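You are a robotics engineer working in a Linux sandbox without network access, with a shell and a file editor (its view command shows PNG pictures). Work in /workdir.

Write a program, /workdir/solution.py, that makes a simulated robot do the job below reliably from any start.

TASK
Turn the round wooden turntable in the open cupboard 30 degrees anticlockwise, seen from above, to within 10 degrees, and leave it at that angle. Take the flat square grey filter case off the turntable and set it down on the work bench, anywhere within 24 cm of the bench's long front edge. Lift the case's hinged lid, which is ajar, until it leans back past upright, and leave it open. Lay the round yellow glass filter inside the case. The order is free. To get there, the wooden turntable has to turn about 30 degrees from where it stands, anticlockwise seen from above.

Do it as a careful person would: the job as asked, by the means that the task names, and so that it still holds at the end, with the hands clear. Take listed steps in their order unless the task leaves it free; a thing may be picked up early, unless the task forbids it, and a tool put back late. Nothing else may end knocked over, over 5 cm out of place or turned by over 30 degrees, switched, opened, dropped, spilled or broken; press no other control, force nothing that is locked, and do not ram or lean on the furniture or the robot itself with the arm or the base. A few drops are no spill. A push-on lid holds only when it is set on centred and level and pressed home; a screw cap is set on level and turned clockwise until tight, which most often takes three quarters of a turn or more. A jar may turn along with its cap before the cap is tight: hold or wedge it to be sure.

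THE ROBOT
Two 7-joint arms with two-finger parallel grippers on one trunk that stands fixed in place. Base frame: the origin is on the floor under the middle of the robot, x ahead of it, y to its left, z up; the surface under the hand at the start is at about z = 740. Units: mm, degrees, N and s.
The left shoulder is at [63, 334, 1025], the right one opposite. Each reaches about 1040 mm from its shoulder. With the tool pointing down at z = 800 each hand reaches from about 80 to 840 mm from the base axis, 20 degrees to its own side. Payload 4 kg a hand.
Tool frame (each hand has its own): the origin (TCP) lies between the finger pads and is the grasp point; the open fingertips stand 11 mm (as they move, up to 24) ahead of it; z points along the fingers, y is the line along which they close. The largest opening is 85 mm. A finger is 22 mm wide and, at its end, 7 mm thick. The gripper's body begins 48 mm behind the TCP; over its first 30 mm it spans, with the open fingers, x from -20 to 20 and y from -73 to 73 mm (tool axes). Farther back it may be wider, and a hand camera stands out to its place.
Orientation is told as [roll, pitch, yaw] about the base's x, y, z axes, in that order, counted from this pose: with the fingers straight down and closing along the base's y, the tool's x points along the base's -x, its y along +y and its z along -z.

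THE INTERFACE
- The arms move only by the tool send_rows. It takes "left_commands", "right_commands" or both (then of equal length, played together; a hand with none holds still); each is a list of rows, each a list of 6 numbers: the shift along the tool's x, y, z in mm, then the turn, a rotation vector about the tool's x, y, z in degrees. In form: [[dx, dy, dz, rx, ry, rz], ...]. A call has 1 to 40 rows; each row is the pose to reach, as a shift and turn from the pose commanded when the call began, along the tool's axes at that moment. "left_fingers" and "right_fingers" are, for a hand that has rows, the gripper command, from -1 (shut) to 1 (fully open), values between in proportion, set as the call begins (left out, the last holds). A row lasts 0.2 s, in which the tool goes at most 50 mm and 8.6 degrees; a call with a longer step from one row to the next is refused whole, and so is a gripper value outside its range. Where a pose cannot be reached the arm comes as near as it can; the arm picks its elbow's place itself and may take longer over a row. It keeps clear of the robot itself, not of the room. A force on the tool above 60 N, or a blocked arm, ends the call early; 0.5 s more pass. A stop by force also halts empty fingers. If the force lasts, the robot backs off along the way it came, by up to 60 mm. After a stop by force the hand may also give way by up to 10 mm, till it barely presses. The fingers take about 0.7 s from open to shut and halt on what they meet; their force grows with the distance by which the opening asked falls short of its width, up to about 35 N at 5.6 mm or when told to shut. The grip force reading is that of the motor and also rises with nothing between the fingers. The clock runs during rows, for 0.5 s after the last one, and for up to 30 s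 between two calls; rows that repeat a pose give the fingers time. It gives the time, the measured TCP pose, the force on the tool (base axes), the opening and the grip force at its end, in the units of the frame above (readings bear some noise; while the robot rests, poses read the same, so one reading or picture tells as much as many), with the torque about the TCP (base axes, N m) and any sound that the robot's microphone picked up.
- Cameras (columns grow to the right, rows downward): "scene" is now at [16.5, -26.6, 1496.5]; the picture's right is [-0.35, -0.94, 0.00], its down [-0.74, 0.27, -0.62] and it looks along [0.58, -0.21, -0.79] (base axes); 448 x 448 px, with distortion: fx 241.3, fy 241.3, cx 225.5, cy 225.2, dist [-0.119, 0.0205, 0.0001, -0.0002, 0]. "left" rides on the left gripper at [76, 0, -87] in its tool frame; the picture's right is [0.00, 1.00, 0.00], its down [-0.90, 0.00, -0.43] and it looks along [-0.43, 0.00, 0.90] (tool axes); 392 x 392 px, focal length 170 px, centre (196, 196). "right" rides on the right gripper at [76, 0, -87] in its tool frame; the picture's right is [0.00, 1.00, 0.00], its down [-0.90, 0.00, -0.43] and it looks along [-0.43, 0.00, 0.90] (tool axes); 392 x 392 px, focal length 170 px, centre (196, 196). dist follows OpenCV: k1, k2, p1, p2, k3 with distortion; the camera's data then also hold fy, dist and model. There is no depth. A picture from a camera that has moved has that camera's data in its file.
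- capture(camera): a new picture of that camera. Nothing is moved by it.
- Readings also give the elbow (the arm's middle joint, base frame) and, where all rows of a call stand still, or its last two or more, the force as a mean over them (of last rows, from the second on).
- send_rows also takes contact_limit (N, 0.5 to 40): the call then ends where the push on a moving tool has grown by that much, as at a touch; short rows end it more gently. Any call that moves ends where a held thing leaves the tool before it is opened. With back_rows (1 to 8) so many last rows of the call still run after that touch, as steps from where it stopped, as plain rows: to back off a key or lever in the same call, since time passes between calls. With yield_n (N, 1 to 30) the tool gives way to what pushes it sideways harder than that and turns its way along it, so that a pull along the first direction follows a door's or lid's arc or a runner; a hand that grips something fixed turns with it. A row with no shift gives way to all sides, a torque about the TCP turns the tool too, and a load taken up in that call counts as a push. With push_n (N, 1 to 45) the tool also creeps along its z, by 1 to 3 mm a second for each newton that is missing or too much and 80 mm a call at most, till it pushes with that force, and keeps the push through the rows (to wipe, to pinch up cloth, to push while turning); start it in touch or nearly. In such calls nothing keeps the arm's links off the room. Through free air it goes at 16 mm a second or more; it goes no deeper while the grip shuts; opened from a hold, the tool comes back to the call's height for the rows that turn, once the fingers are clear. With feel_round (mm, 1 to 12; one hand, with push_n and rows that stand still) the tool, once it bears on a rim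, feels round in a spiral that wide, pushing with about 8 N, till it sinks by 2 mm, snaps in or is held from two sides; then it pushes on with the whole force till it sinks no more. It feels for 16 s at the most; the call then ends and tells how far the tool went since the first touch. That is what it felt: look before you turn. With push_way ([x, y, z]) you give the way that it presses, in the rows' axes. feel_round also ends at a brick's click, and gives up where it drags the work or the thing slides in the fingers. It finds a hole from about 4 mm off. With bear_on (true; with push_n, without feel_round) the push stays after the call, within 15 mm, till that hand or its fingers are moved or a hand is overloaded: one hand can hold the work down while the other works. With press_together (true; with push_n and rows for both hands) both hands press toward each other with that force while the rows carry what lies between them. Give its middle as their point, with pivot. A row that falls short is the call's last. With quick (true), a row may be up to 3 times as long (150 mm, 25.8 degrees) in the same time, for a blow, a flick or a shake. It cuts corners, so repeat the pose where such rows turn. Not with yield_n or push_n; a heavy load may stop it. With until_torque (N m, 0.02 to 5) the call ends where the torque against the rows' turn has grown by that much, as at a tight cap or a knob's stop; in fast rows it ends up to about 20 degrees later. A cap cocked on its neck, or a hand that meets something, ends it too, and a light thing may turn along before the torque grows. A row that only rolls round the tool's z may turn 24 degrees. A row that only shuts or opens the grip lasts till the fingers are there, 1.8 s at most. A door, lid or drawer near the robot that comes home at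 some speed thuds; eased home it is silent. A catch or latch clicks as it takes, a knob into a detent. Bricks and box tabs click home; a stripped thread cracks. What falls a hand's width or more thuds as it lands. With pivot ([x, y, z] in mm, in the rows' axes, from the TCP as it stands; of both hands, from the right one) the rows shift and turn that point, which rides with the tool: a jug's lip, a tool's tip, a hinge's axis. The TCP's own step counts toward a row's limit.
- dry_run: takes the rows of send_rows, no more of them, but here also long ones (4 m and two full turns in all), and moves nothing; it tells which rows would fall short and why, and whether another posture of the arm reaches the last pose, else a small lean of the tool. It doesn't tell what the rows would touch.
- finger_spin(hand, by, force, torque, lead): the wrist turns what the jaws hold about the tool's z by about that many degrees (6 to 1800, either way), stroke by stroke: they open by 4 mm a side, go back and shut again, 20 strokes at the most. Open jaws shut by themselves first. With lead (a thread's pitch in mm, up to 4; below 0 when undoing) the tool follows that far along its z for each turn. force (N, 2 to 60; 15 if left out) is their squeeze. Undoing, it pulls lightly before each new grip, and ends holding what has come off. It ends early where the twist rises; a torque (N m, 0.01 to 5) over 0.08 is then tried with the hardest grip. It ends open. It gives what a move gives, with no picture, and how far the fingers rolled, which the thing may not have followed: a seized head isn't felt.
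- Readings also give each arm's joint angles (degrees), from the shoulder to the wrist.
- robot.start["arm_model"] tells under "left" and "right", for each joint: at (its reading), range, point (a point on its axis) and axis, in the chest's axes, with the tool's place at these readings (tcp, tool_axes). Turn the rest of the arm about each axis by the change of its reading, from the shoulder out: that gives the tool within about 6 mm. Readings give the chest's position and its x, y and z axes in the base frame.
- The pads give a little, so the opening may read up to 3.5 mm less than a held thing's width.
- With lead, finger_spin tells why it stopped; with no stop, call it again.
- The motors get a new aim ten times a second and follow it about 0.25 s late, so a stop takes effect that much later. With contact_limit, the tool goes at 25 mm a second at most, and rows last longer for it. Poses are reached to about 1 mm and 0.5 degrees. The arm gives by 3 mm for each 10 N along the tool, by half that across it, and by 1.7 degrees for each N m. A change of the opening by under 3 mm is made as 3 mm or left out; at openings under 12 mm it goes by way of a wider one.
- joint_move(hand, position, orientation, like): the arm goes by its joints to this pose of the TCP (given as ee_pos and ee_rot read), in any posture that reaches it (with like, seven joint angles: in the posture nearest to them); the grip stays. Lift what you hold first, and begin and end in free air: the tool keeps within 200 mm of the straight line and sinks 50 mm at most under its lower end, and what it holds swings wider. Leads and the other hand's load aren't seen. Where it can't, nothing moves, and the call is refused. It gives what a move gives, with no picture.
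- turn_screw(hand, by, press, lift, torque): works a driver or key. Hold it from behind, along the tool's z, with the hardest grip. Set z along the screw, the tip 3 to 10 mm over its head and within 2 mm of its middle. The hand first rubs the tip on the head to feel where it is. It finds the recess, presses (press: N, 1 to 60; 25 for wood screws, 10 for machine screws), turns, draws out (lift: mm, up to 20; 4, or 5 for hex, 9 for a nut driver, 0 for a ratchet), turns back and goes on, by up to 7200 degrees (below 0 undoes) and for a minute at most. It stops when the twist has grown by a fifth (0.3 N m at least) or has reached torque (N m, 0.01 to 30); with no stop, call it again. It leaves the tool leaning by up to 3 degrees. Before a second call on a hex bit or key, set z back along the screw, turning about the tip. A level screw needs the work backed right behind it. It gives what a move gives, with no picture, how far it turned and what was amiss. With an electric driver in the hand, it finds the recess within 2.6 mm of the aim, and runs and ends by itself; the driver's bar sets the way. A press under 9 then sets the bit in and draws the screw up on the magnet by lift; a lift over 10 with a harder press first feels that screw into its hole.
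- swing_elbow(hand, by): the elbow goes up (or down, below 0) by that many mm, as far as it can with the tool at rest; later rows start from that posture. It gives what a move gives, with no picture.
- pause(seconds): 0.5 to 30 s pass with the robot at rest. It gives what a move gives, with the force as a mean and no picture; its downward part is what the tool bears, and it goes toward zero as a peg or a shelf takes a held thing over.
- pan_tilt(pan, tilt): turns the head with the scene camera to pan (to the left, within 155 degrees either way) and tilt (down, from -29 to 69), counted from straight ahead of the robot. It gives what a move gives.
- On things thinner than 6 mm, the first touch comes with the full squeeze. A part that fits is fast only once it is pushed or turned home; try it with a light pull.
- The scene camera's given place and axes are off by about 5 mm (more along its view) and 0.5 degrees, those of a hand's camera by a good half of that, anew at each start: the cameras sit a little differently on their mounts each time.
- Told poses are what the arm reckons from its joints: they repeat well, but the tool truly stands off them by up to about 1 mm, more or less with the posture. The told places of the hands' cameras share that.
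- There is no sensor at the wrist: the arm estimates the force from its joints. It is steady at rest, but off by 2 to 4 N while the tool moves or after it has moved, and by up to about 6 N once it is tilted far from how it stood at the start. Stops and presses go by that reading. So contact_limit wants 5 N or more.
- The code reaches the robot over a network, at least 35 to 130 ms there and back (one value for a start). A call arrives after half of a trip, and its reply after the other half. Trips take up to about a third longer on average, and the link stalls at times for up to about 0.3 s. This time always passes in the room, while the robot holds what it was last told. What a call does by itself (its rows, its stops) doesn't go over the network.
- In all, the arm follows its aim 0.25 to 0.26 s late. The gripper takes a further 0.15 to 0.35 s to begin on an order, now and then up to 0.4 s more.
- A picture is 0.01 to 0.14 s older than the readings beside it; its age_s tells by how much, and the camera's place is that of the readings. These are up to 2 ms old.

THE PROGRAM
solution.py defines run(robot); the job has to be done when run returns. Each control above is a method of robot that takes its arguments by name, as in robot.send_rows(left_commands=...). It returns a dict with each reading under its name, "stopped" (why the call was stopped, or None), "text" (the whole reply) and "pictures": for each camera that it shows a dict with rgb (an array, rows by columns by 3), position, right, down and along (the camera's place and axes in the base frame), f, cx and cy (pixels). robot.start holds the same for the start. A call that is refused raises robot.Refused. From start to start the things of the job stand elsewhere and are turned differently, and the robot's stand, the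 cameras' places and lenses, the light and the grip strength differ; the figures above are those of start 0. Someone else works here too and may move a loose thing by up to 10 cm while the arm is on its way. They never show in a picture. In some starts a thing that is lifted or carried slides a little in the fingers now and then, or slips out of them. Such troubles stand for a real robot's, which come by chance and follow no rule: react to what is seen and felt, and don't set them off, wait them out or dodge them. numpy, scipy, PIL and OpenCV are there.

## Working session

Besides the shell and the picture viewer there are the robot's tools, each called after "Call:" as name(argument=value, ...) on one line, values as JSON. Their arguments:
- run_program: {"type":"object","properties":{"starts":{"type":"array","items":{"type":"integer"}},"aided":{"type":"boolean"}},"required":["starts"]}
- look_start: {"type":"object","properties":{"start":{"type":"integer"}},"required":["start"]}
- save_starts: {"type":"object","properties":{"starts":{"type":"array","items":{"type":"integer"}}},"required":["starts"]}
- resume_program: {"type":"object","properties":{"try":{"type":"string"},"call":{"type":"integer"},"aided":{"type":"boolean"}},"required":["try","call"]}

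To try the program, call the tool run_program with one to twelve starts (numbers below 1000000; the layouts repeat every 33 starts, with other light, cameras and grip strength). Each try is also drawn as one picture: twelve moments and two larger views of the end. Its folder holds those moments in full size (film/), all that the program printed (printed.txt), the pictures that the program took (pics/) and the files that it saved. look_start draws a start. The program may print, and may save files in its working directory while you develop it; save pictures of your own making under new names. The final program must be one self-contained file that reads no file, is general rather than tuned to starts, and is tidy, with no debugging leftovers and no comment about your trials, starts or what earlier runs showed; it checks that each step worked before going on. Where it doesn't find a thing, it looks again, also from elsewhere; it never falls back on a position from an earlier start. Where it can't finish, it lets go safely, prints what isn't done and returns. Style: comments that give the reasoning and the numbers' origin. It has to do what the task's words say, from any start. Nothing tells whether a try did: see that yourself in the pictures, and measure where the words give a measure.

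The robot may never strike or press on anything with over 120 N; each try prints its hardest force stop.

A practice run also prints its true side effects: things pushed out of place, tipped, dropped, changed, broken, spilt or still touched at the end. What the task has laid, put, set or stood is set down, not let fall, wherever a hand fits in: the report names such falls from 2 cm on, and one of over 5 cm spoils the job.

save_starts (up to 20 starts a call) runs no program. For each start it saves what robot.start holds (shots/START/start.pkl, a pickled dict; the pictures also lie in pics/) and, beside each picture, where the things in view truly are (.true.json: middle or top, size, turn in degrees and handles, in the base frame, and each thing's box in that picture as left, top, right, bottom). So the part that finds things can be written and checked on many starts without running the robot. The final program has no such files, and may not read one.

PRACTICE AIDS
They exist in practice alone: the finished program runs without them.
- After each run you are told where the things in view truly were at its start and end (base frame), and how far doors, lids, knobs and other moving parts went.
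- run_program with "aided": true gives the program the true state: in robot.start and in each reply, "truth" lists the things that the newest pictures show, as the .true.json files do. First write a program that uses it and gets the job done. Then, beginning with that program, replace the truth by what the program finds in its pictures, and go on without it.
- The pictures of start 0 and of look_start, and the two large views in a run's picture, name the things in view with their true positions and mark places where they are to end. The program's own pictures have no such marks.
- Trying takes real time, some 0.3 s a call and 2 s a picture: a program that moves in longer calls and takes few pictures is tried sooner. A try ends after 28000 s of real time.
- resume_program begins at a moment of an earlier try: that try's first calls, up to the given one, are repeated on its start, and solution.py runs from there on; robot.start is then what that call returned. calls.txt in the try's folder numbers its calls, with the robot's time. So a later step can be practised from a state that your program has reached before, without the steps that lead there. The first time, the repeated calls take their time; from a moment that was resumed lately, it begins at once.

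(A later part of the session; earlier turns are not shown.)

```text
truly, parts that move: wooden turntable turns from 0 (shut) to 360 (open) degrees: -0 at the start, -0.2 to 28.9 on the way, 28.9 at the end; grey filter case lid turns from 0 (shut) to 125 (open) degrees: 24.6 at the start, 24.2 to 118.1 on the way, 117.9 at the end; wide-angle lens focus ring turns from 0 (shut) to 120 (open) degrees: 0 at the start, 0 to 0 on the way, 0 at the end; cupboard wing latch turns from 0 (shut) to 90 (open) degrees: 90 at the start, 90 to 90 on the way, 90 at the end; right cupboard door turns from 0 (shut) to 128 (open) degrees: 128 at the start, 128 to 128 on the way, 128 at the end; telephoto lens aperture ring turns from 0 (shut) to 51 (open) degrees: 0 at the start, 0 to 0 on the way, 0 at the end; ultra-wide lens focus ring turns from 0 (shut) to 120 (open) degrees: 0 at the start, 0 to 0 on the way, 0 at the end; telephoto lens focus ring turns from 0 (shut) to 120 (open) degrees: 0 at the start, 0 to 0 on the way, 0 at the end
Done: turntable at 28 degrees, lid at 120 degrees.

start 337: the program ran to its end; ended at 230 s after 99 calls; force stops 0; side effects: none; picture: runs/072_start337/film.png
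truly, at the start (base frame, mm): wooden turntable middle [910.0, -240.0, 973.0], turned to -0.0 degrees (shut 0.0, open 360.0); grey filter case middle [834.0, -135.0, 990.0], turned -135.0 degrees; bench front strip top [315.0, -50.0, 740.0], turned -90.0 degrees; grey filter case lid middle [838.0, -138.0, 1020.0], turned to 24.6 degrees (shut 0.0, open 125.0); yellow filter middle [346.0, 39.0, 743.0], turned 44.0 degrees; grey filter case top [835.0, -135.0, 986.0], turned -135.0 degrees; wide-angle lens front cap middle [482.0, 18.0, 841.0], turned -70.0 degrees; wide-angle lens focus ring middle [482.0, 18.0, 804.0], turned to 0.0 degrees (shut 0.0, open 120.0); wide-angle lens middle [482.0, 18.0, 792.0], turned -70.0 degrees; reportage lens front cap middle [572.0, -50.0, 829.0], turned -82.0 degrees; ultra-wide lens front cap middle [480.0, -120.0, 799.0], turned -115.0 degrees
truly, at the end (base frame, mm): wooden turntable middle [910.0, -240.0, 973.0], turned to 29.7 degrees (shut 0.0, open 360.0); grey filter case middle [351.0, -258.0, 747.0], turned -180.0 degrees; bench front strip top [315.0, -50.0, 740.0], turned -90.0 degrees; grey filter case lid middle [351.0, -331.0, 798.0], turned to 118.2 degrees (shut 0.0, open 125.0); yellow filter middle [351.0, -261.0, 747.0], turned 179.0 degrees; grey filter case top [351.0, -259.0, 743.0], turned -180.0 degrees; ultra-wide lens front cap middle [480.0, -120.0, 799.0], turned -115.0 degrees; ultra-wide lens focus ring middle [480.0, -120.0, 787.0], turned to 0.0 degrees (shut 0.0, open 120.0); ultra-wide lens middle [480.0, -120.0, 771.0], turned -115.0 degrees; ultra-wide lens aperture ring middle [480.0, -120.0, 760.0], turned to 0.0 degrees (shut 0.0, open 51.0); wide-angle lens front cap middle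 [482.0, 18.0, 841.0], turned -70.0 degrees; reportage lens front cap middle [572.0, -50.0, 829.0], turned -82.0 degrees; wide-angle lens focus ring middle [482.0, 18.0, 804.0], turned to 0.0 degrees (shut 0.0, open 120.0); wide-angle lens middle [482.0, 18.0, 792.0], turned -70.0 degrees; reportage lens focus ring middle [572.0, -50.0, 799.0], turned to 0.0 degrees (shut 0.0, open 120.0); reportage lens middle [572.0, -50.0, 786.0], turned -82.0 degrees
truly, parts that move: wooden turntable turns from 0 (shut) to 360 (open) degrees: -0 at the start, -0 to 29.7 on the way, 29.7 at the end; grey filter case lid turns from 0 (shut) to 125 (open) degrees: 24.6 at the start, 24.1 to 118.2 on the way, 118.2 at the end; wide-angle lens focus ring turns from 0 (shut) to 120 (open) degrees: 0 at the start, 0 to 0 on the way, 0 at the end; cupboard wing latch turns from 0 (shut) to 90 (open) degrees: 90 at the start, 90 to 90 on the way, 90 at the end; right cupboard door turns from 0 (shut) to 128 (open) degrees: 128 at the start, 128 to 128 on the way, 128 at the end; telephoto lens aperture ring turns from 0 (shut) to 51 (open) degrees: 0 at the start, 0 to 0 on the way, 0 at the end; portrait lens focus ring turns from 0 (shut) to 120 (open) degrees: 0 at the start, 0 to 0 on the way, 0 at the end; telephoto lens focus ring turns from 0 (shut) to 120 (open) degrees: 0 at the start, 0 to 0 on the way, 0 at the end
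Done: turntable at 30 degrees, lid at 121 degrees.

start 338: the program ran to its end; ended at 273 s after 118 calls; force stops 0; side effects: none; picture: runs/072_start338/film.png
truly, at the start (base frame, mm): wooden turntable middle [910.0, -190.0, 973.0], turned to -0.0 degrees (shut 0.0, open 360.0); grey filter case middle [834.0, -85.0, 990.0], turned -135.0 degrees; bench front strip top [315.0, 0.0, 740.0], turned -90.0 degrees; grey filter case lid middle [838.0, -88.0, 1020.0], turned to 24.6 degrees (shut 0.0, open 125.0); yellow filter middle [260.0, 101.0, 743.0], turned -91.0 degrees; grey filter case top [835.0, -85.0, 986.0], turned -135.0 degrees; wide-angle lens front cap middle [482.0, 68.0, 841.0], turned -70.0 degrees; cupboard wing latch middle [540.0, -545.0, 1172.0], turned to 90.0 degrees (shut 0.0, open 90.0); wide-angle lens focus ring middle [482.0, 68.0, 804.0], turned to 0.0 degrees (shut 0.0, open 120.0); wide-angle lens middle [482.0, 68.0, 792.0], turned -70.0 degrees; reportage lens front cap middle [572.0, 0.0, 829.0], turned -82.0 degrees
truly, at the end (base frame, mm): wooden turntable middle [910.0, -189.0, 973.0], turned to 30.1 degrees (shut 0.0, open 360.0); grey filter case middle [355.0, -260.0, 747.0], turned 180.0 degrees; bench front strip top [315.0, 0.0, 740.0], turned -90.0 degrees; grey filter case lid middle [354.0, -334.0, 797.0], turned to 118.5 degrees (shut 0.0, open 125.0); yellow filter middle [354.0, -262.0, 747.0], turned -90.0 degrees; grey filter case top [355.0, -261.0, 743.0], turned 180.0 degrees; ultra-wide lens front cap middle [480.0, -70.0, 799.0], turned -115.0 degrees; ultra-wide lens focus ring middle [480.0, -70.0, 787.0], turned to 0.0 degrees (shut 0.0, open 120.0); ultra-wide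 lens middle [480.0, -70.0, 771.0], turned -115.0 degrees; ultra-wide lens aperture ring middle [480.0, -70.0, 760.0], turned to 0.0 degrees (shut 0.0, open 51.0); right cupboard door middle [646.0, -455.0, 990.0], turned to 128.0 degrees (shut 0.0, open 128.0); cupboard wing latch middle [540.0, -545.0, 1172.0], turned to 90.0 degrees (shut 0.0, open 90.0); wide-angle lens front cap middle [482.0, 68.0, 841.0], turned -70.0 degrees; reportage lens front cap middle [572.0, 0.0, 829.0], turned -82.0 degrees; wide-angle lens focus ring middle [482.0, 68.0, 804.0], turned to 0.0 degrees (shut 0.0, open 120.0); reportage lens focus ring middle [572.0, 0.0, 799.0], turned to 0.0 degrees (shut 0.0, open 120.0)
truly, parts that move: wooden turntable turns from 0 (shut) to 360 (open) degrees: -0 at the start, -0 to 30.1 on the way, 30.1 at the end; grey filter case lid turns from 0 (shut) to 125 (open) degrees: 24.6 at the start, 20.8 to 118.5 on the way, 118.5 at the end; cupboard wing latch turns from 0 (shut) to 90 (open) degrees: 90 at the start, 90 to 90 on the way, 90 at the end; wide-angle lens focus ring turns from 0 (shut) to 120 (open) degrees: 0 at the start, 0 to 0 on the way, 0 at the end; right cupboard door turns from 0 (shut) to 128 (open) degrees: 128 at the start, 128 to 128 on the way, 128 at the end; telephoto lens aperture ring turns from 0 (shut) to 51 (open) degrees: 0 at the start, 0 to 0 on the way, 0 at the end; telephoto lens focus ring turns from 0 (shut) to 120 (open) degrees: 0 at the start, 0 to 0 on the way, 0 at the end; portrait lens focus ring turns from 0 (shut) to 120 (open) degrees: 0 at the start, 0 to 0 on the way, 0 at the end
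opening the lid: the case is no longer where it was
Done: turntable at 29 degrees, lid at 123 degrees.

start 339: the program ran to its end; ended at 203 s after 92 calls; force stops 0; side effects: none; picture: runs/072_start339/film.png
truly, at the start (base frame, mm): wooden turntable middle [910.0, -140.0, 973.0], turned to -0.0 degrees (shut 0.0, open 360.0); grey filter case middle [834.0, -35.0, 990.0], turned -135.0 degrees; bench front strip top [315.0, 50.0, 740.0], turned -90.0 degrees; grey filter case lid middle [838.0, -38.0, 1020.0], turned to 24.6 degrees (shut 0.0, open 125.0); yellow filter middle [285.0, 156.0, 743.0], turned 175.0 degrees; grey filter case top [835.0, -35.0, 986.0], turned -135.0 degrees; wide-angle lens front cap middle [482.0, 118.0, 841.0], turned -70.0 degrees; right cupboard door middle [646.0, -405.0, 990.0], turned to 128.0 degrees (shut 0.0, open 128.0)
truly, at the end (base frame, mm): wooden turntable middle [910.0, -140.0, 973.0], turned to 29.4 degrees (shut 0.0, open 360.0); grey filter case middle [355.0, -256.0, 747.0], turned -180.0 degrees; bench front strip top [315.0, 50.0, 740.0], turned -90.0 degrees; grey filter case lid middle [356.0, -329.0, 798.0], turned to 118.3 degrees (shut 0.0, open 125.0); yellow filter middle [354.0, -258.0, 747.0], turned 175.0 degrees; grey filter case top [355.0, -257.0, 743.0], turned -180.0 degrees; ultra-wide lens front cap middle [480.0, -20.0, 799.0], turned -115.0 degrees; right cupboard door middle [646.0, -405.0, 990.0], turned to 128.0 degrees (shut 0.0, open 128.0); ultra-wide lens focus ring middle [480.0, -20.0, 787.0], turned to 0.0 degrees (shut 0.0, open 120.0); ultra-wide lens middle [480.0, -20.0, 771.0], turned -115.0 degrees; ultra-wide lens aperture ring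 middle [480.0, -20.0, 760.0], turned to 0.0 degrees (shut 0.0, open 51.0); reportage lens front cap middle [572.0, 50.0, 829.0], turned -82.0 degrees; camera battery middle [506.0, -541.0, 750.0], turned -70.0 degrees; wide-angle lens front cap middle [482.0, 118.0, 841.0], turned -70.0 degrees
truly, parts that move: wooden turntable turns from 0 (shut) to 360 (open) degrees: -0 at the start, -0 to 29.4 on the way, 29.4 at the end; grey filter case lid turns from 0 (shut) to 125 (open) degrees: 24.6 at the start, 24.5 to 118.3 on the way, 118.3 at the end; right cupboard door turns from 0 (shut) to 128 (open) degrees: 128 at the start, 128 to 128 on the way, 128 at the end; cupboard wing latch turns from 0 (shut) to 90 (open) degrees: 90 at the start, 90 to 90 on the way, 90 at the end; telephoto lens aperture ring turns from 0 (shut) to 51 (open) degrees: 0 at the start, 0 to 0 on the way, 0 at the end; telephoto lens focus ring turns from 0 (shut) to 120 (open) degrees: 0 at the start, 0 to 0 on the way, 0 at the end; portrait lens focus ring turns from 0 (shut) to 120 (open) degrees: 0 at the start, 0 to 0 on the way, 0 at the end; macro lens aperture ring turns from 0 (shut) to 60 (open) degrees: 0 at the start, 0 to 0 on the way, 0 at the end
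Done: turntable at 29 degrees, lid at 122 degrees.

start 340: the program ran to its end; ended at 200 s after 92 calls; force stops 0; side effects: none; picture: runs/072_start340/film.png
truly, at the start (base frame, mm): wooden turntable middle [910.0, -140.0, 973.0], turned to -0.0 degrees (shut 0.0, open 360.0); grey filter case middle [834.0, -35.0, 990.0], turned -135.0 degrees; bench front strip top [315.0, 50.0, 740.0], turned -90.0 degrees; grey filter case lid middle [838.0, -38.0, 1020.0], turned to 24.6 degrees (shut 0.0, open 125.0); yellow filter middle [252.0, 169.0, 743.0], turned 141.0 degrees; grey filter case top [835.0, -35.0, 986.0], turned -135.0 degrees; wide-angle lens front cap middle [482.0, 118.0, 841.0], turned -70.0 degrees; wide-angle lens focus ring middle [482.0, 118.0, 804.0], turned to 0.0 degrees (shut 0.0, open 120.0); wide-angle lens middle [482.0, 118.0, 792.0], turned -70.0 degrees; right cupboard door middle [646.0, -405.0, 990.0], turned to 128.0 degrees (shut 0.0, open 128.0)
truly, at the end (base frame, mm): wooden turntable middle [910.0, -140.0, 973.0], turned to 29.1 degrees (shut 0.0, open 360.0); grey filter case middle [355.0, -259.0, 747.0], turned -180.0 degrees; bench front strip top [315.0, 50.0, 740.0], turned -90.0 degrees; grey filter case lid middle [356.0, -332.0, 798.0], turned to 117.9 degrees (shut 0.0, open 125.0); yellow filter middle [355.0, -260.0, 747.0], turned 141.0 degrees; grey filter case top [355.0, -260.0, 743.0], turned -180.0 degrees; ultra-wide lens front cap middle [480.0, -20.0, 799.0], turned -115.0 degrees; right cupboard door middle [646.0, -405.0, 990.0], turned to 128.0 degrees (shut 0.0, open 128.0); ultra-wide lens focus ring middle [480.0, -20.0, 787.0], turned to 0.0 degrees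 (shut 0.0, open 120.0); ultra-wide lens middle [480.0, -20.0, 771.0], turned -115.0 degrees; ultra-wide lens aperture ring middle [480.0, -20.0, 760.0], turned to 0.0 degrees (shut 0.0, open 51.0); reportage lens front cap middle [572.0, 50.0, 829.0], turned -82.0 degrees; camera battery middle [506.0, -541.0, 750.0], turned -70.0 degrees; wide-angle lens front cap middle [482.0, 118.0, 841.0], turned -70.0 degrees
truly, parts that move: wooden turntable turns from 0 (shut) to 360 (open) degrees: -0 at the start, -0 to 29.1 on the way, 29.1 at the end; grey filter case lid turns from 0 (shut) to 125 (open) degrees: 24.6 at the start, 24.5 to 117.9 on the way, 117.9 at the end; wide-angle lens focus ring turns from 0 (shut) to 120 (open) degrees: 0 at the start, 0 to 0 on the way, 0 at the end; right cupboard door turns from 0 (shut) to 128 (open) degrees: 128 at the start, 128 to 128 on the way, 128 at the end; cupboard wing latch turns from 0 (shut) to 90 (open) degrees: 90 at the start, 90 to 90 on the way, 90 at the end; telephoto lens aperture ring turns from 0 (shut) to 51 (open) degrees: 0 at the start, 0 to 0 on the way, 0 at the end; telephoto lens focus ring turns from 0 (shut) to 120 (open) degrees: 0 at the start, 0 to 0 on the way, 0 at the end; portrait lens focus ring turns from 0 (shut) to 120 (open) degrees: 0 at the start, 0 to 0 on the way, 0 at the end
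Done: turntable at 29 degrees, lid at 121 degrees.

start 341: the program ran to its end; ended at 207 s after 92 calls; force stops 0; side effects: none; picture: runs/072_start341/film.png
truly, at the start (base frame, mm): wooden turntable middle [910.0, -240.0, 973.0], turned to -0.0 degrees (shut 0.0, open 360.0); grey filter case middle [834.0, -134.0, 990.0], turned -135.0 degrees; bench front strip top [315.0, -50.0, 740.0], turned -90.0 degrees; grey filter case lid middle [838.0, -138.0, 1020.0], turned to 24.6 degrees (shut 0.0, open 125.0); yellow filter middle [282.0, 70.0, 743.0], turned 23.0 degrees; grey filter case top [835.0, -135.0, 986.0], turned -135.0 degrees; wide-angle lens front cap middle [482.0, 18.0, 841.0], turned -70.0 degrees; wide-angle lens focus ring middle [482.0, 18.0, 804.0], turned to 0.0 degrees (shut 0.0, open 120.0); wide-angle lens middle [482.0, 18.0, 792.0], turned -70.0 degrees; reportage lens front cap middle [572.0, -50.0, 829.0], turned -82.0 degrees; ultra-wide lens front cap middle [480.0, -120.0, 799.0], turned -115.0 degrees
truly, at the end (base frame, mm): wooden turntable middle [910.0, -240.0, 973.0], turned to 29.4 degrees (shut 0.0, open 360.0); grey filter case middle [354.0, -259.0, 747.0], turned -180.0 degrees; bench front strip top [315.0, -50.0, 740.0], turned -90.0 degrees; grey filter case lid middle [355.0, -332.0, 797.0], turned to 118.3 degrees (shut 0.0, open 125.0); yellow filter middle [354.0, -261.0, 747.0], turned 22.0 degrees; grey filter case top [354.0, -260.0, 743.0], turned -180.0 degrees; ultra-wide lens front cap middle [480.0, -120.0, 799.0], turned -115.0 degrees; ultra-wide lens focus ring middle [480.0, -120.0, 787.0], turned to 0.0 degrees (shut 0.0, open 120.0); ultra-wide lens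 middle [480.0, -120.0, 771.0], turned -115.0 degrees; ultra-wide lens aperture ring middle [480.0, -120.0, 760.0], turned to 0.0 degrees (shut 0.0, open 51.0); wide-angle lens front cap middle [482.0, 18.0, 841.0], turned -70.0 degrees; reportage lens front cap middle [572.0, -50.0, 829.0], turned -82.0 degrees; wide-angle lens focus ring middle [482.0, 18.0, 804.0], turned to 0.0 degrees (shut 0.0, open 120.0); wide-angle lens middle [482.0, 18.0, 792.0], turned -70.0 degrees; reportage lens focus ring middle [572.0, -50.0, 799.0], turned to 0.0 degrees (shut 0.0, open 120.0); reportage lens middle [572.0, -50.0, 786.0], turned -82.0 degrees
truly, parts that move: wooden turntable turns from 0 (shut) to 360 (open) degrees: -0 at the start, -0 to 29.4 on the way, 29.4 at the end; grey filter case lid turns from 0 (shut) to 125 (open) degrees: 24.6 at the start, 24.1 to 118.6 on the way, 118.3 at the end; wide-angle lens focus ring turns from 0 (shut) to 120 (open) degrees: 0 at the start, 0 to 0 on the way, 0 at the end; cupboard wing latch turns from 0 (shut) to 90 (open) degrees: 90 at the start, 90 to 90 on the way, 90 at the end; right cupboard door turns from 0 (shut) to 128 (open) degrees: 128 at the start, 128 to 128 on the way, 128 at the end; telephoto lens aperture ring turns from 0 (shut) to 51 (open) degrees: 0 at the start, 0 to 0 on the way, 0 at the end; portrait lens focus ring turns from 0 (shut) to 120 (open) degrees: 0 at the start, 0 to 0 on the way, 0 at the end; macro lens aperture ring turns from 0 (shut) to 60 (open) degrees: 0 at the start, 0 to 0 on the way, 0 at the end
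Done: turntable at 30 degrees, lid at 121 degrees.
```

Call:
run_program(starts=[342,343,344,345,346,347,348,349,350,351,352,353])

```text
start 342: the program ran to its end; ended at 257 s after 114 calls; force stops 0; side effects: none; picture: runs/073_start342/film.png
truly, at the start (base frame, mm): wooden turntable middle [960.0, -240.0, 973.0], turned to -0.0 degrees (shut 0.0, open 360.0); grey filter case middle [884.0, -135.0, 990.0], turned -135.0 degrees; bench front strip top [365.0, -50.0, 740.0], turned -90.0 degrees; grey filter case lid middle [888.0, -138.0, 1020.0], turned to 24.6 degrees (shut 0.0, open 125.0); yellow filter middle [374.0, 47.0, 743.0], turned 21.0 degrees; grey filter case top [885.0, -135.0, 986.0], turned -135.0 degrees; wide-angle lens front cap middle [532.0, 18.0, 841.0], turned -70.0 degrees
truly, at the end (base frame, mm): wooden turntable middle [960.0, -240.0, 973.0], turned to 29.9 degrees (shut 0.0, open 360.0); grey filter case middle [410.0, -256.0, 747.0], turned -179.0 degrees; bench front strip top [365.0, -50.0, 740.0], turned -90.0 degrees; grey filter case lid middle [411.0, -330.0, 797.0], turned to 118.4 degrees (shut 0.0, open 125.0); yellow filter middle [409.0, -258.0, 747.0], turned 21.0 degrees; grey filter case top [410.0, -257.0, 743.0], turned -179.0 degrees; ultra-wide lens front cap middle [530.0, -120.0, 799.0], turned -115.0 degrees; ultra-wide lens focus ring middle [530.0, -120.0, 787.0], turned to 0.0 degrees (shut 0.0, open 120.0); ultra-wide lens middle [530.0, -120.0, 771.0], turned -115.0 degrees; ultra-wide lens aperture ring middle [530.0, -120.0, 760.0], turned to 0.0 degrees (shut 0.0, open 51.0); wide-angle lens front cap middle [532.0, 18.0, 841.0], turned -70.0 degrees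; reportage lens front cap middle [622.0, -50.0, 829.0], turned -82.0 degrees; wide-angle lens focus ring middle [532.0, 18.0, 804.0], turned to 0.0 degrees (shut 0.0, open 120.0); wide-angle lens middle [532.0, 18.0, 792.0], turned -70.0 degrees; reportage lens focus ring middle [622.0, -50.0, 799.0], turned to 0.0 degrees (shut 0.0, open 120.0); reportage lens middle [622.0, -50.0, 786.0], turned -82.0 degrees
truly, parts that move: wooden turntable turns from 0 (shut) to 360 (open) degrees: -0 at the start, -0 to 30 on the way, 29.9 at the end; grey filter case lid turns from 0 (shut) to 125 (open) degrees: 24.6 at the start, 24.6 to 118.4 on the way, 118.4 at the end; cupboard wing latch turns from 0 (shut) to 90 (open) degrees: 90 at the start, 90 to 90 on the way, 90 at the end; right cupboard door turns from 0 (shut) to 128 (open) degrees: 128 at the start, 128 to 128 on the way, 128 at the end; ultra-wide lens focus ring turns from 0 (shut) to 120 (open) degrees: 0 at the start, 0 to 0 on the way, 0 at the end; ultra-wide lens aperture ring turns from 0 (shut) to 51 (open) degrees: 0 at the start, 0 to 0 on the way, 0 at the end; wide-angle lens focus ring turns from 0 (shut) to 120 (open) degrees: 0 at the start, 0 to 0 on the way, 0 at the end; reportage lens focus ring turns from 0 (shut) to 120 (open) degrees: 0 at the start, 0 to 0 on the way, 0 at the end
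setting the case on the bench: stopped in row 3 (right hand): the held thing left the tool; the commanded pose is now the measured one
Done: turntable at 30 degrees, lid at 124 degrees.

start 343: the program ran to its end; ended at 207 s after 92 calls; force stops 0; side effects: none; picture: runs/073_start343/film.png
truly, at the start (base frame, mm): wooden turntable middle [910.0, -190.0, 973.0], turned to -0.0 degrees (shut 0.0, open 360.0); grey filter case middle [834.0, -85.0, 990.0], turned -135.0 degrees; bench front strip top [315.0, 0.0, 740.0], turned -90.0 degrees; grey filter case lid middle [838.0, -88.0, 1020.0], turned to 24.6 degrees (shut 0.0, open 125.0); yellow filter middle [249.0, 101.0, 743.0], turned -2.0 degrees; grey filter case top [835.0, -85.0, 986.0], turned -135.0 degrees; wide-angle lens front cap middle [482.0, 68.0, 841.0], turned -70.0 degrees; cupboard wing latch middle [540.0, -545.0, 1172.0], turned to 90.0 degrees (shut 0.0, open 90.0); wide-angle lens focus ring middle [482.0, 68.0, 804.0], turned to 0.0 degrees (shut 0.0, open 120.0); wide-angle lens middle [482.0, 68.0, 792.0], turned -70.0 degrees
truly, at the end (base frame, mm): wooden turntable middle [910.0, -190.0, 973.0], turned to 30.9 degrees (shut 0.0, open 360.0); grey filter case middle [359.0, -256.0, 747.0], turned -180.0 degrees; bench front strip top [315.0, 0.0, 740.0], turned -90.0 degrees; grey filter case lid middle [360.0, -330.0, 797.0], turned to 118.6 degrees (shut 0.0, open 125.0); yellow filter middle [358.0, -259.0, 747.0], turned -2.0 degrees; grey filter case top [359.0, -257.0, 743.0], turned -180.0 degrees; ultra-wide lens front cap middle [480.0, -70.0, 799.0], turned -115.0 degrees; ultra-wide lens focus ring middle [480.0, -70.0, 787.0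], turned to 0.0 degrees (shut 0.0, open 120.0); ultra-wide lens middle [480.0, -70.0, 771.0], turned -115.0 degrees; ultra-wide lens aperture ring middle [480.0, -70.0, 760.0], turned to 0.0 degrees (shut 0.0, open 51.0); right cupboard door middle [646.0, -455.0, 990.0], turned to 128.0 degrees (shut 0.0, open 128.0); wide-angle lens front cap middle [482.0, 68.0, 841.0], turned -70.0 degrees; cupboard wing latch middle [540.0, -545.0, 1172.0], turned to 90.0 degrees (shut 0.0, open 90.0); reportage lens front cap middle [572.0, 0.0, 829.0], turned -82.0 degrees; wide-angle lens focus ring middle [482.0, 68.0, 804.0], turned to 0.0 degrees (shut 0.0, open 120.0); reportage lens focus ring middle [572.0, 0.0, 799.0], turned to 0.0 degrees (shut 0.0, open 120.0)
truly, parts that move: wooden turntable turns from 0 (shut) to 360 (open) degrees: -0 at the start, -0 to 30.9 on the way, 30.9 at the end; grey filter case lid turns from 0 (shut) to 125 (open) degrees: 24.6 at the start, 24.2 to 118.6 on the way, 118.6 at the end; cupboard wing latch turns from 0 (shut) to 90 (open) degrees: 90 at the start, 90 to 90 on the way, 90 at the end; wide-angle lens focus ring turns from 0 (shut) to 120 (open) degrees: 0 at the start, 0 to 0 on the way, 0 at the end; right cupboard door turns from 0 (shut) to 128 (open) degrees: 128 at the start, 128 to 128 on the way, 128 at the end; telephoto lens aperture ring turns from 0 (shut) to 51 (open) degrees: 0 at the start, 0 to 0 on the way, 0 at the end; telephoto lens focus ring turns from 0 (shut) to 120 (open) degrees: 0 at the start, 0 to 0 on the way, 0 at the end; portrait lens focus ring turns from 0 (shut) to 120 (open) degrees: 0 at the start, 0 to 0 on the way, 0 at the end
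Done: turntable at 30 degrees, lid at 124 degrees.

start 344: the program ran to its end; ended at 219 s after 97 calls; force stops 0; side effects: none; picture: runs/073_start344/film.png
truly, at the start (base frame, mm): wooden turntable middle [910.0, -190.0, 973.0], turned to -0.0 degrees (shut 0.0, open 360.0); grey filter case middle [822.0, -103.0, 990.0], turned -81.0 degrees; bench front strip top [315.0, 0.0, 740.0], turned -90.0 degrees; grey filter case lid middle [827.0, -102.0, 1020.0], turned to 24.6 degrees (shut 0.0, open 125.0); yellow filter middle [327.0, 82.0, 743.0], turned -137.0 degrees; grey filter case top [823.0, -103.0, 986.0], turned -81.0 degrees; wide-angle lens front cap middle [482.0, 68.0, 841.0], turned -70.0 degrees; cupboard wing latch middle [540.0, -545.0, 1172.0], turned to 90.0 degrees (shut 0.0, open 90.0); wide-angle lens focus ring middle [482.0, 68.0, 804.0], turned to 0.0 degrees (shut 0.0, open 120.0); wide-angle lens middle [482.0, 68.0, 792.0], turned -70.0 degrees; reportage lens front cap middle [572.0, 0.0, 829.0], turned -82.0 degrees
truly, at the end (base frame, mm): wooden turntable middle [910.0, -190.0, 973.0], turned to 29.5 degrees (shut 0.0, open 360.0); grey filter case middle [345.0, -257.0, 747.0], turned -165.0 degrees; bench front strip top [315.0, 0.0, 740.0], turned -90.0 degrees; grey filter case lid middle [365.0, -328.0, 797.0], turned to 118.4 degrees (shut 0.0, open 125.0); yellow filter middle [346.0, -258.0, 747.0], turned -136.0 degrees; grey filter case top [346.0, -258.0, 743.0], turned -165.0 degrees; ultra-wide lens front cap middle [480.0, -70.0, 799.0], turned -115.0 degrees; ultra-wide lens focus ring middle [480.0, -70.0, 787.0], turned to 0.0 degrees (shut 0.0, open 120.0); ultra-wide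 lens middle [480.0, -70.0, 771.0], turned -115.0 degrees; ultra-wide lens aperture ring middle [480.0, -70.0, 760.0], turned to 0.0 degrees (shut 0.0, open 51.0); right cupboard door middle [646.0, -455.0, 990.0], turned to 128.0 degrees (shut 0.0, open 128.0); wide-angle lens front cap middle [482.0, 68.0, 841.0], turned -70.0 degrees; reportage lens front cap middle [572.0, 0.0, 829.0], turned -82.0 degrees; wide-angle lens focus ring middle [482.0, 68.0, 804.0], turned to 0.0 degrees (shut 0.0, open 120.0); reportage lens focus ring middle [572.0, 0.0, 799.0], turned to 0.0 degrees (shut 0.0, open 120.0); wide-angle lens middle [482.0, 68.0, 792.0], turned -70.0 degrees
truly, parts that move: wooden turntable turns from 0 (shut) to 360 (open) degrees: -0 at the start, -0 to 29.5 on the way, 29.5 at the end; grey filter case lid turns from 0 (shut) to 125 (open) degrees: 24.6 at the start, 23.5 to 118.4 on the way, 118.4 at the end; cupboard wing latch turns from 0 (shut) to 90 (open) degrees: 90 at the start, 90 to 90 on the way, 90 at the end; wide-angle lens focus ring turns from 0 (shut) to 120 (open) degrees: 0 at the start, 0 to 0 on the way, 0 at the end; right cupboard door turns from 0 (shut) to 128 (open) degrees: 128 at the start, 128 to 128 on the way, 128 at the end; telephoto lens aperture ring turns from 0 (shut) to 51 (open) degrees: 0 at the start, 0 to 0 on the way, 0 at the end; ultra-wide lens focus ring turns from 0 (shut) to 120 (open) degrees: 0 at the start, 0 to 0 on the way, 0 at the end; telephoto lens focus ring turns from 0 (shut) to 120 (open) degrees: 0 at the start, 0 to 0 on the way, 0 at the end
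Done: turntable at 30 degrees, lid at 120 degrees.

start 345: the program ran to its end; ended at 261 s after 100 calls; force stops 0; side effects: none; picture: runs/073_start345/film.png
truly, at the start (base frame, mm): wooden turntable middle [910.0, -190.0, 973.0], turned to -0.0 degrees (shut 0.0, open 360.0); grey filter case middle [854.0, -118.0, 990.0], turned -72.0 degrees; bench front strip top [315.0, 0.0, 740.0], turned -90.0 degrees; grey filter case lid middle [859.0, -117.0, 1020.0], turned to 24.6 degrees (shut 0.0, open 125.0); yellow filter middle [321.0, 82.0, 743.0], turned -117.0 degrees; grey filter case top [855.0, -118.0, 986.0], turned -72.0 degrees; wide-angle lens front cap middle [482.0, 68.0, 841.0], turned -70.0 degrees; wide-angle lens focus ring middle [482.0, 68.0, 804.0], turned to 0.0 degrees (shut 0.0, open 120.0); cupboard wing latch middle [540.0, -545.0, 1172.0], turned to 90.0 degrees (shut 0.0, open 90.0); wide-angle lens middle [482.0, 68.0, 792.0], turned -70.0 degrees; reportage lens front cap middle [572.0, 0.0, 829.0], turned -82.0 degrees; ultra-wide lens front cap middle [480.0, -70.0, 799.0], turned -115.0 degrees
truly, at the end (base frame, mm): wooden turntable middle [910.0, -190.0, 973.0], turned to 29.3 degrees (shut 0.0, open 360.0); grey filter case middle [344.0, -256.0, 747.0], turned -166.0 degrees; bench front strip top [315.0, 0.0, 740.0], turned -90.0 degrees; grey filter case lid middle [362.0, -328.0, 797.0], turned to 118.5 degrees (shut 0.0, open 125.0); yellow filter middle [343.0, -259.0, 747.0], turned -117.0 degrees; grey filter case top [344.0, -257.0, 743.0], turned -166.0 degrees; ultra-wide lens front cap middle [480.0, -70.0, 799.0], turned -115.0 degrees; ultra-wide lens focus ring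 middle [480.0, -70.0, 787.0], turned to 0.0 degrees (shut 0.0, open 120.0); ultra-wide lens middle [480.0, -70.0, 771.0], turned -115.0 degrees; ultra-wide lens aperture ring middle [480.0, -70.0, 760.0], turned to 0.0 degrees (shut 0.0, open 51.0); right cupboard door middle [646.0, -455.0, 990.0], turned to 128.0 degrees (shut 0.0, open 128.0); wide-angle lens front cap middle [482.0, 68.0, 841.0], turned -70.0 degrees; reportage lens front cap middle [572.0, 0.0, 829.0], turned -82.0 degrees; wide-angle lens focus ring middle [482.0, 68.0, 804.0], turned to 0.0 degrees (shut 0.0, open 120.0); reportage lens focus ring middle [572.0, 0.0, 799.0], turned to 0.0 degrees (shut 0.0, open 120.0); wide-angle lens middle [482.0, 68.0, 792.0], turned -70.0 degrees
truly, parts that move: wooden turntable turns from 0 (shut) to 360 (open) degrees: -0 at the start, -0 to 29.3 on the way, 29.3 at the end; grey filter case lid turns from 0 (shut) to 125 (open) degrees: 24.6 at the start, 22.5 to 118.5 on the way, 118.5 at the end; wide-angle lens focus ring turns from 0 (shut) to 120 (open) degrees: 0 at the start, 0 to 0 on the way, 0 at the end; cupboard wing latch turns from 0 (shut) to 90 (open) degrees: 90 at the start, 90 to 90 on the way, 90 at the end; right cupboard door turns from 0 (shut) to 128 (open) degrees: 128 at the start, 128 to 128 on the way, 128 at the end; telephoto lens aperture ring turns from 0 (shut) to 51 (open) degrees: 0 at the start, 0 to 0 on the way, 0 at the end; telephoto lens focus ring turns from 0 (shut) to 120 (open) degrees: 0 at the start, 0 to 0 on the way, 0 at the end; ultra-wide lens focus ring turns from 0 (shut) to 120 (open) degrees: 0 at the start, 0 to 0 on the way, 0 at the end
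Done: turntable at 30 degrees, lid at 120 degrees.

start 346: the program ran to its end; ended at 408 s after 176 calls; force stops 0; side effects: none; picture: runs/073_start346/film.png
truly, at the start (base frame, mm): wooden turntable middle [910.0, -190.0, 973.0], turned to -0.0 degrees (shut 0.0, open 360.0); grey filter case middle [832.0, -114.0, 990.0], turned 45.0 degrees; bench front strip top [315.0, 0.0, 740.0], turned -90.0 degrees; grey filter case lid middle [828.0, -110.0, 1020.0], turned to 24.6 degrees (shut 0.0, open 125.0); yellow filter middle [360.0, 55.0, 743.0], turned -128.0 degrees; grey filter case top [831.0, -113.0, 986.0], turned 45.0 degrees; wide-angle lens front cap middle [482.0, 68.0, 841.0], turned -70.0 degrees; wide-angle lens focus ring middle [482.0, 68.0, 804.0], turned to 0.0 degrees (shut 0.0, open 120.0)
truly, at the end (base frame, mm): wooden turntable middle [910.0, -189.0, 973.0], turned to 31.3 degrees (shut 0.0, open 360.0); grey filter case middle [338.0, -142.0, 747.0], turned -59.0 degrees; bench front strip top [315.0, 0.0, 740.0], turned -90.0 degrees; grey filter case lid middle [401.0, -105.0, 798.0], turned to 118.0 degrees (shut 0.0, open 125.0); yellow filter middle [339.0, -143.0, 747.0], turned -126.0 degrees; grey filter case top [339.0, -142.0, 743.0], turned -59.0 degrees; ultra-wide lens front cap middle [480.0, -70.0, 799.0], turned -115.0 degrees; ultra-wide lens focus ring middle [480.0, -70.0, 787.0], turned to 0.0 degrees (shut 0.0, open 120.0); ultra-wide lens middle [480.0, -70.0, 771.0], turned -115.0 degrees; right cupboard door middle [646.0, -455.0, 990.0], turned to 128.0 degrees (shut 0.0, open 128.0); wide-angle lens front cap middle [482.0, 68.0, 841.0], turned -70.0 degrees; reportage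 lens front cap middle [572.0, 0.0, 829.0], turned -82.0 degrees; wide-angle lens focus ring middle [482.0, 68.0, 804.0], turned to 0.0 degrees (shut 0.0, open 120.0); reportage lens focus ring middle [572.0, 0.0, 799.0], turned to 0.0 degrees (shut 0.0, open 120.0); wide-angle lens middle [482.0, 68.0, 792.0], turned -70.0 degrees; reportage lens middle [572.0, 0.0, 786.0], turned -82.0 degrees
truly, parts that move: wooden turntable turns from 0 (shut) to 360 (open) degrees: -0 at the start, -14.4 to 31.3 on the way, 31.3 at the end; grey filter case lid turns from 0 (shut) to 125 (open) degrees: 24.6 at the start, 23.6 to 118 on the way, 118 at the end; wide-angle lens focus ring turns from 0 (shut) to 120 (open) degrees: 0 at the start, 0 to 0 on the way, 0 at the end; right cupboard door turns from 0 (shut) to 128 (open) degrees: 128 at the start, 128 to 128 on the way, 128 at the end; cupboard wing latch turns from 0 (shut) to 90 (open) degrees: 90 at the start, 90 to 90 on the way, 90 at the end; ultra-wide lens focus ring turns from 0 (shut) to 120 (open) degrees: 0 at the start, 0 to 0 on the way, 0 at the end; telephoto lens aperture ring turns from 0 (shut) to 51 (open) degrees: 0 at the start, 0 to 0 on the way, 0 at the end; left cupboard door turns from 0 (shut) to 125 (open) degrees: 0 at the start, 0 to 0 on the way, 0 at the end
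laying the filter in the case: the filter is no longer where it was
laying the filter in the case: the filter is not under the hand
laying the filter in the case: the filter is not under the hand
Done: turntable at 30 degrees, lid at 118 degrees.

start 347: the program ran to its end; ended at 214 s after 95 calls; force stops 0; side effects: none; picture: runs/073_start347/film.png
truly, at the start (base frame, mm): wooden turntable middle [910.0, -240.0, 973.0], turned to -0.0 degrees (shut 0.0, open 360.0); grey filter case middle [834.0, -135.0, 990.0], turned -135.0 degrees; bench front strip top [315.0, -50.0, 740.0], turned -90.0 degrees; grey filter case lid middle [838.0, -138.0, 1020.0], turned to 24.6 degrees (shut 0.0, open 125.0); yellow filter middle [226.0, 29.0, 743.0], turned -176.0 degrees; grey filter case top [835.0, -135.0, 986.0], turned -135.0 degrees; wide-angle lens front cap middle [482.0, 18.0, 841.0], turned -70.0 degrees; wide-angle lens focus ring middle [482.0, 18.0, 804.0], turned to 0.0 degrees (shut 0.0, open 120.0); wide-angle lens middle [482.0, 18.0, 792.0], turned -70.0 degrees
truly, at the end (base frame, mm): wooden turntable middle [910.0, -240.0, 973.0], turned to 29.5 degrees (shut 0.0, open 360.0); grey filter case middle [348.0, -259.0, 747.0], turned -179.0 degrees; bench front strip top [315.0, -50.0, 740.0], turned -90.0 degrees; grey filter case lid middle [349.0, -332.0, 797.0], turned to 118.4 degrees (shut 0.0, open 125.0); yellow filter middle [347.0, -261.0, 747.0], turned 179.0 degrees; grey filter case top [348.0, -259.0, 743.0], turned -179.0 degrees; ultra-wide lens front cap middle [480.0, -120.0, 799.0], turned -115.0 degrees; ultra-wide lens focus ring middle [480.0, -120.0, 787.0], turned to 0.0 degrees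 (shut 0.0, open 120.0); ultra-wide lens middle [480.0, -120.0, 771.0], turned -115.0 degrees; ultra-wide lens aperture ring middle [480.0, -120.0, 760.0], turned to 0.0 degrees (shut 0.0, open 51.0); wide-angle lens front cap middle [482.0, 18.0, 841.0], turned -70.0 degrees; reportage lens front cap middle [572.0, -50.0, 829.0], turned -82.0 degrees; wide-angle lens focus ring middle [482.0, 18.0, 804.0], turned to 0.0 degrees (shut 0.0, open 120.0); wide-angle lens middle [482.0, 18.0, 792.0], turned -70.0 degrees; reportage lens focus ring middle [572.0, -50.0, 799.0], turned to 0.0 degrees (shut 0.0, open 120.0); reportage lens middle [572.0, -50.0, 786.0], turned -82.0 degrees
truly, parts that move: wooden turntable turns from 0 (shut) to 360 (open) degrees: -0 at the start, -0 to 29.5 on the way, 29.5 at the end; grey filter case lid turns from 0 (shut) to 125 (open) degrees: 24.6 at the start, 24.4 to 118.7 on the way, 118.4 at the end; wide-angle lens focus ring turns from 0 (shut) to 120 (open) degrees: 0 at the start, 0 to 0 on the way, 0 at the end; right cupboard door turns from 0 (shut) to 128 (open) degrees: 128 at the start, 128 to 128 on the way, 128 at the end; left cupboard door turns from 0 (shut) to 125 (open) degrees: 0 at the start, 0 to 0 on the way, 0 at the end; macro lens aperture ring turns from 0 (shut) to 60 (open) degrees: 0 at the start, 0 to 0 on the way, 0 at the end; macro lens focus ring turns from 0 (shut) to 120 (open) degrees: 0 at the start, 0 to 0 on the way, 0 at the end; portrait lens focus ring turns from 0 (shut) to 120 (open) degrees: 0 at the start, 0 to 0 on the way, 0 at the end
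Done: turntable at 30 degrees, lid at 119 degrees.

start 348: the program ran to its end; ended at 214 s after 93 calls; force stops 0; side effects: none; picture: runs/073_start348/film.png
truly, at the start (base frame, mm): wooden turntable middle [910.0, -140.0, 973.0], turned to -0.0 degrees (shut 0.0, open 360.0); grey filter case middle [834.0, -35.0, 990.0], turned -135.0 degrees; bench front strip top [315.0, 50.0, 740.0], turned -90.0 degrees; grey filter case lid middle [838.0, -38.0, 1020.0], turned to 24.6 degrees (shut 0.0, open 125.0); yellow filter middle [259.0, 146.0, 743.0], turned 56.0 degrees; grey filter case top [835.0, -35.0, 986.0], turned -135.0 degrees; wide-angle lens front cap middle [482.0, 118.0, 841.0], turned -70.0 degrees; cupboard wing latch middle [540.0, -495.0, 1172.0], turned to 90.0 degrees (shut 0.0, open 90.0); wide-angle lens focus ring middle [482.0, 118.0, 804.0], turned to 0.0 degrees (shut 0.0, open 120.0); wide-angle lens middle [482.0, 118.0, 792.0], turned -70.0 degrees; reportage lens front cap middle [572.0, 50.0, 829.0], turned -82.0 degrees; ultra-wide lens front cap middle [480.0, -20.0, 799.0], turned -115.0 degrees
truly, at the end (base frame, mm): wooden turntable middle [910.0, -140.0, 973.0], turned to 30.5 degrees (shut 0.0, open 360.0); grey filter case middle [363.0, -258.0, 747.0], turned 179.0 degrees; bench front strip top [315.0, 50.0, 740.0], turned -90.0 degrees; grey filter case lid middle [361.0, -331.0, 798.0], turned to 118.1 degrees (shut 0.0, open 125.0); yellow filter middle [362.0, -260.0, 747.0], turned 56.0 degrees; grey filter case top [363.0, -259.0, 743.0], turned 179.0 degrees; ultra-wide lens front cap middle [480.0, -20.0, 799.0], turned -115.0 degrees; right cupboard door middle [646.0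, -405.0, 990.0], turned to 128.0 degrees (shut 0.0, open 128.0); ultra-wide lens focus ring middle [480.0, -20.0, 787.0], turned to 0.0 degrees (shut 0.0, open 120.0); ultra-wide lens middle [480.0, -20.0, 771.0], turned -115.0 degrees; ultra-wide lens aperture ring middle [480.0, -20.0, 760.0], turned to 0.0 degrees (shut 0.0, open 51.0); reportage lens front cap middle [572.0, 50.0, 829.0], turned -82.0 degrees; camera battery middle [506.0, -541.0, 750.0], turned -70.0 degrees; wide-angle lens front cap middle [482.0, 118.0, 841.0], turned -70.0 degrees; reportage lens focus ring middle [572.0, 50.0, 799.0], turned to 0.0 degrees (shut 0.0, open 120.0)
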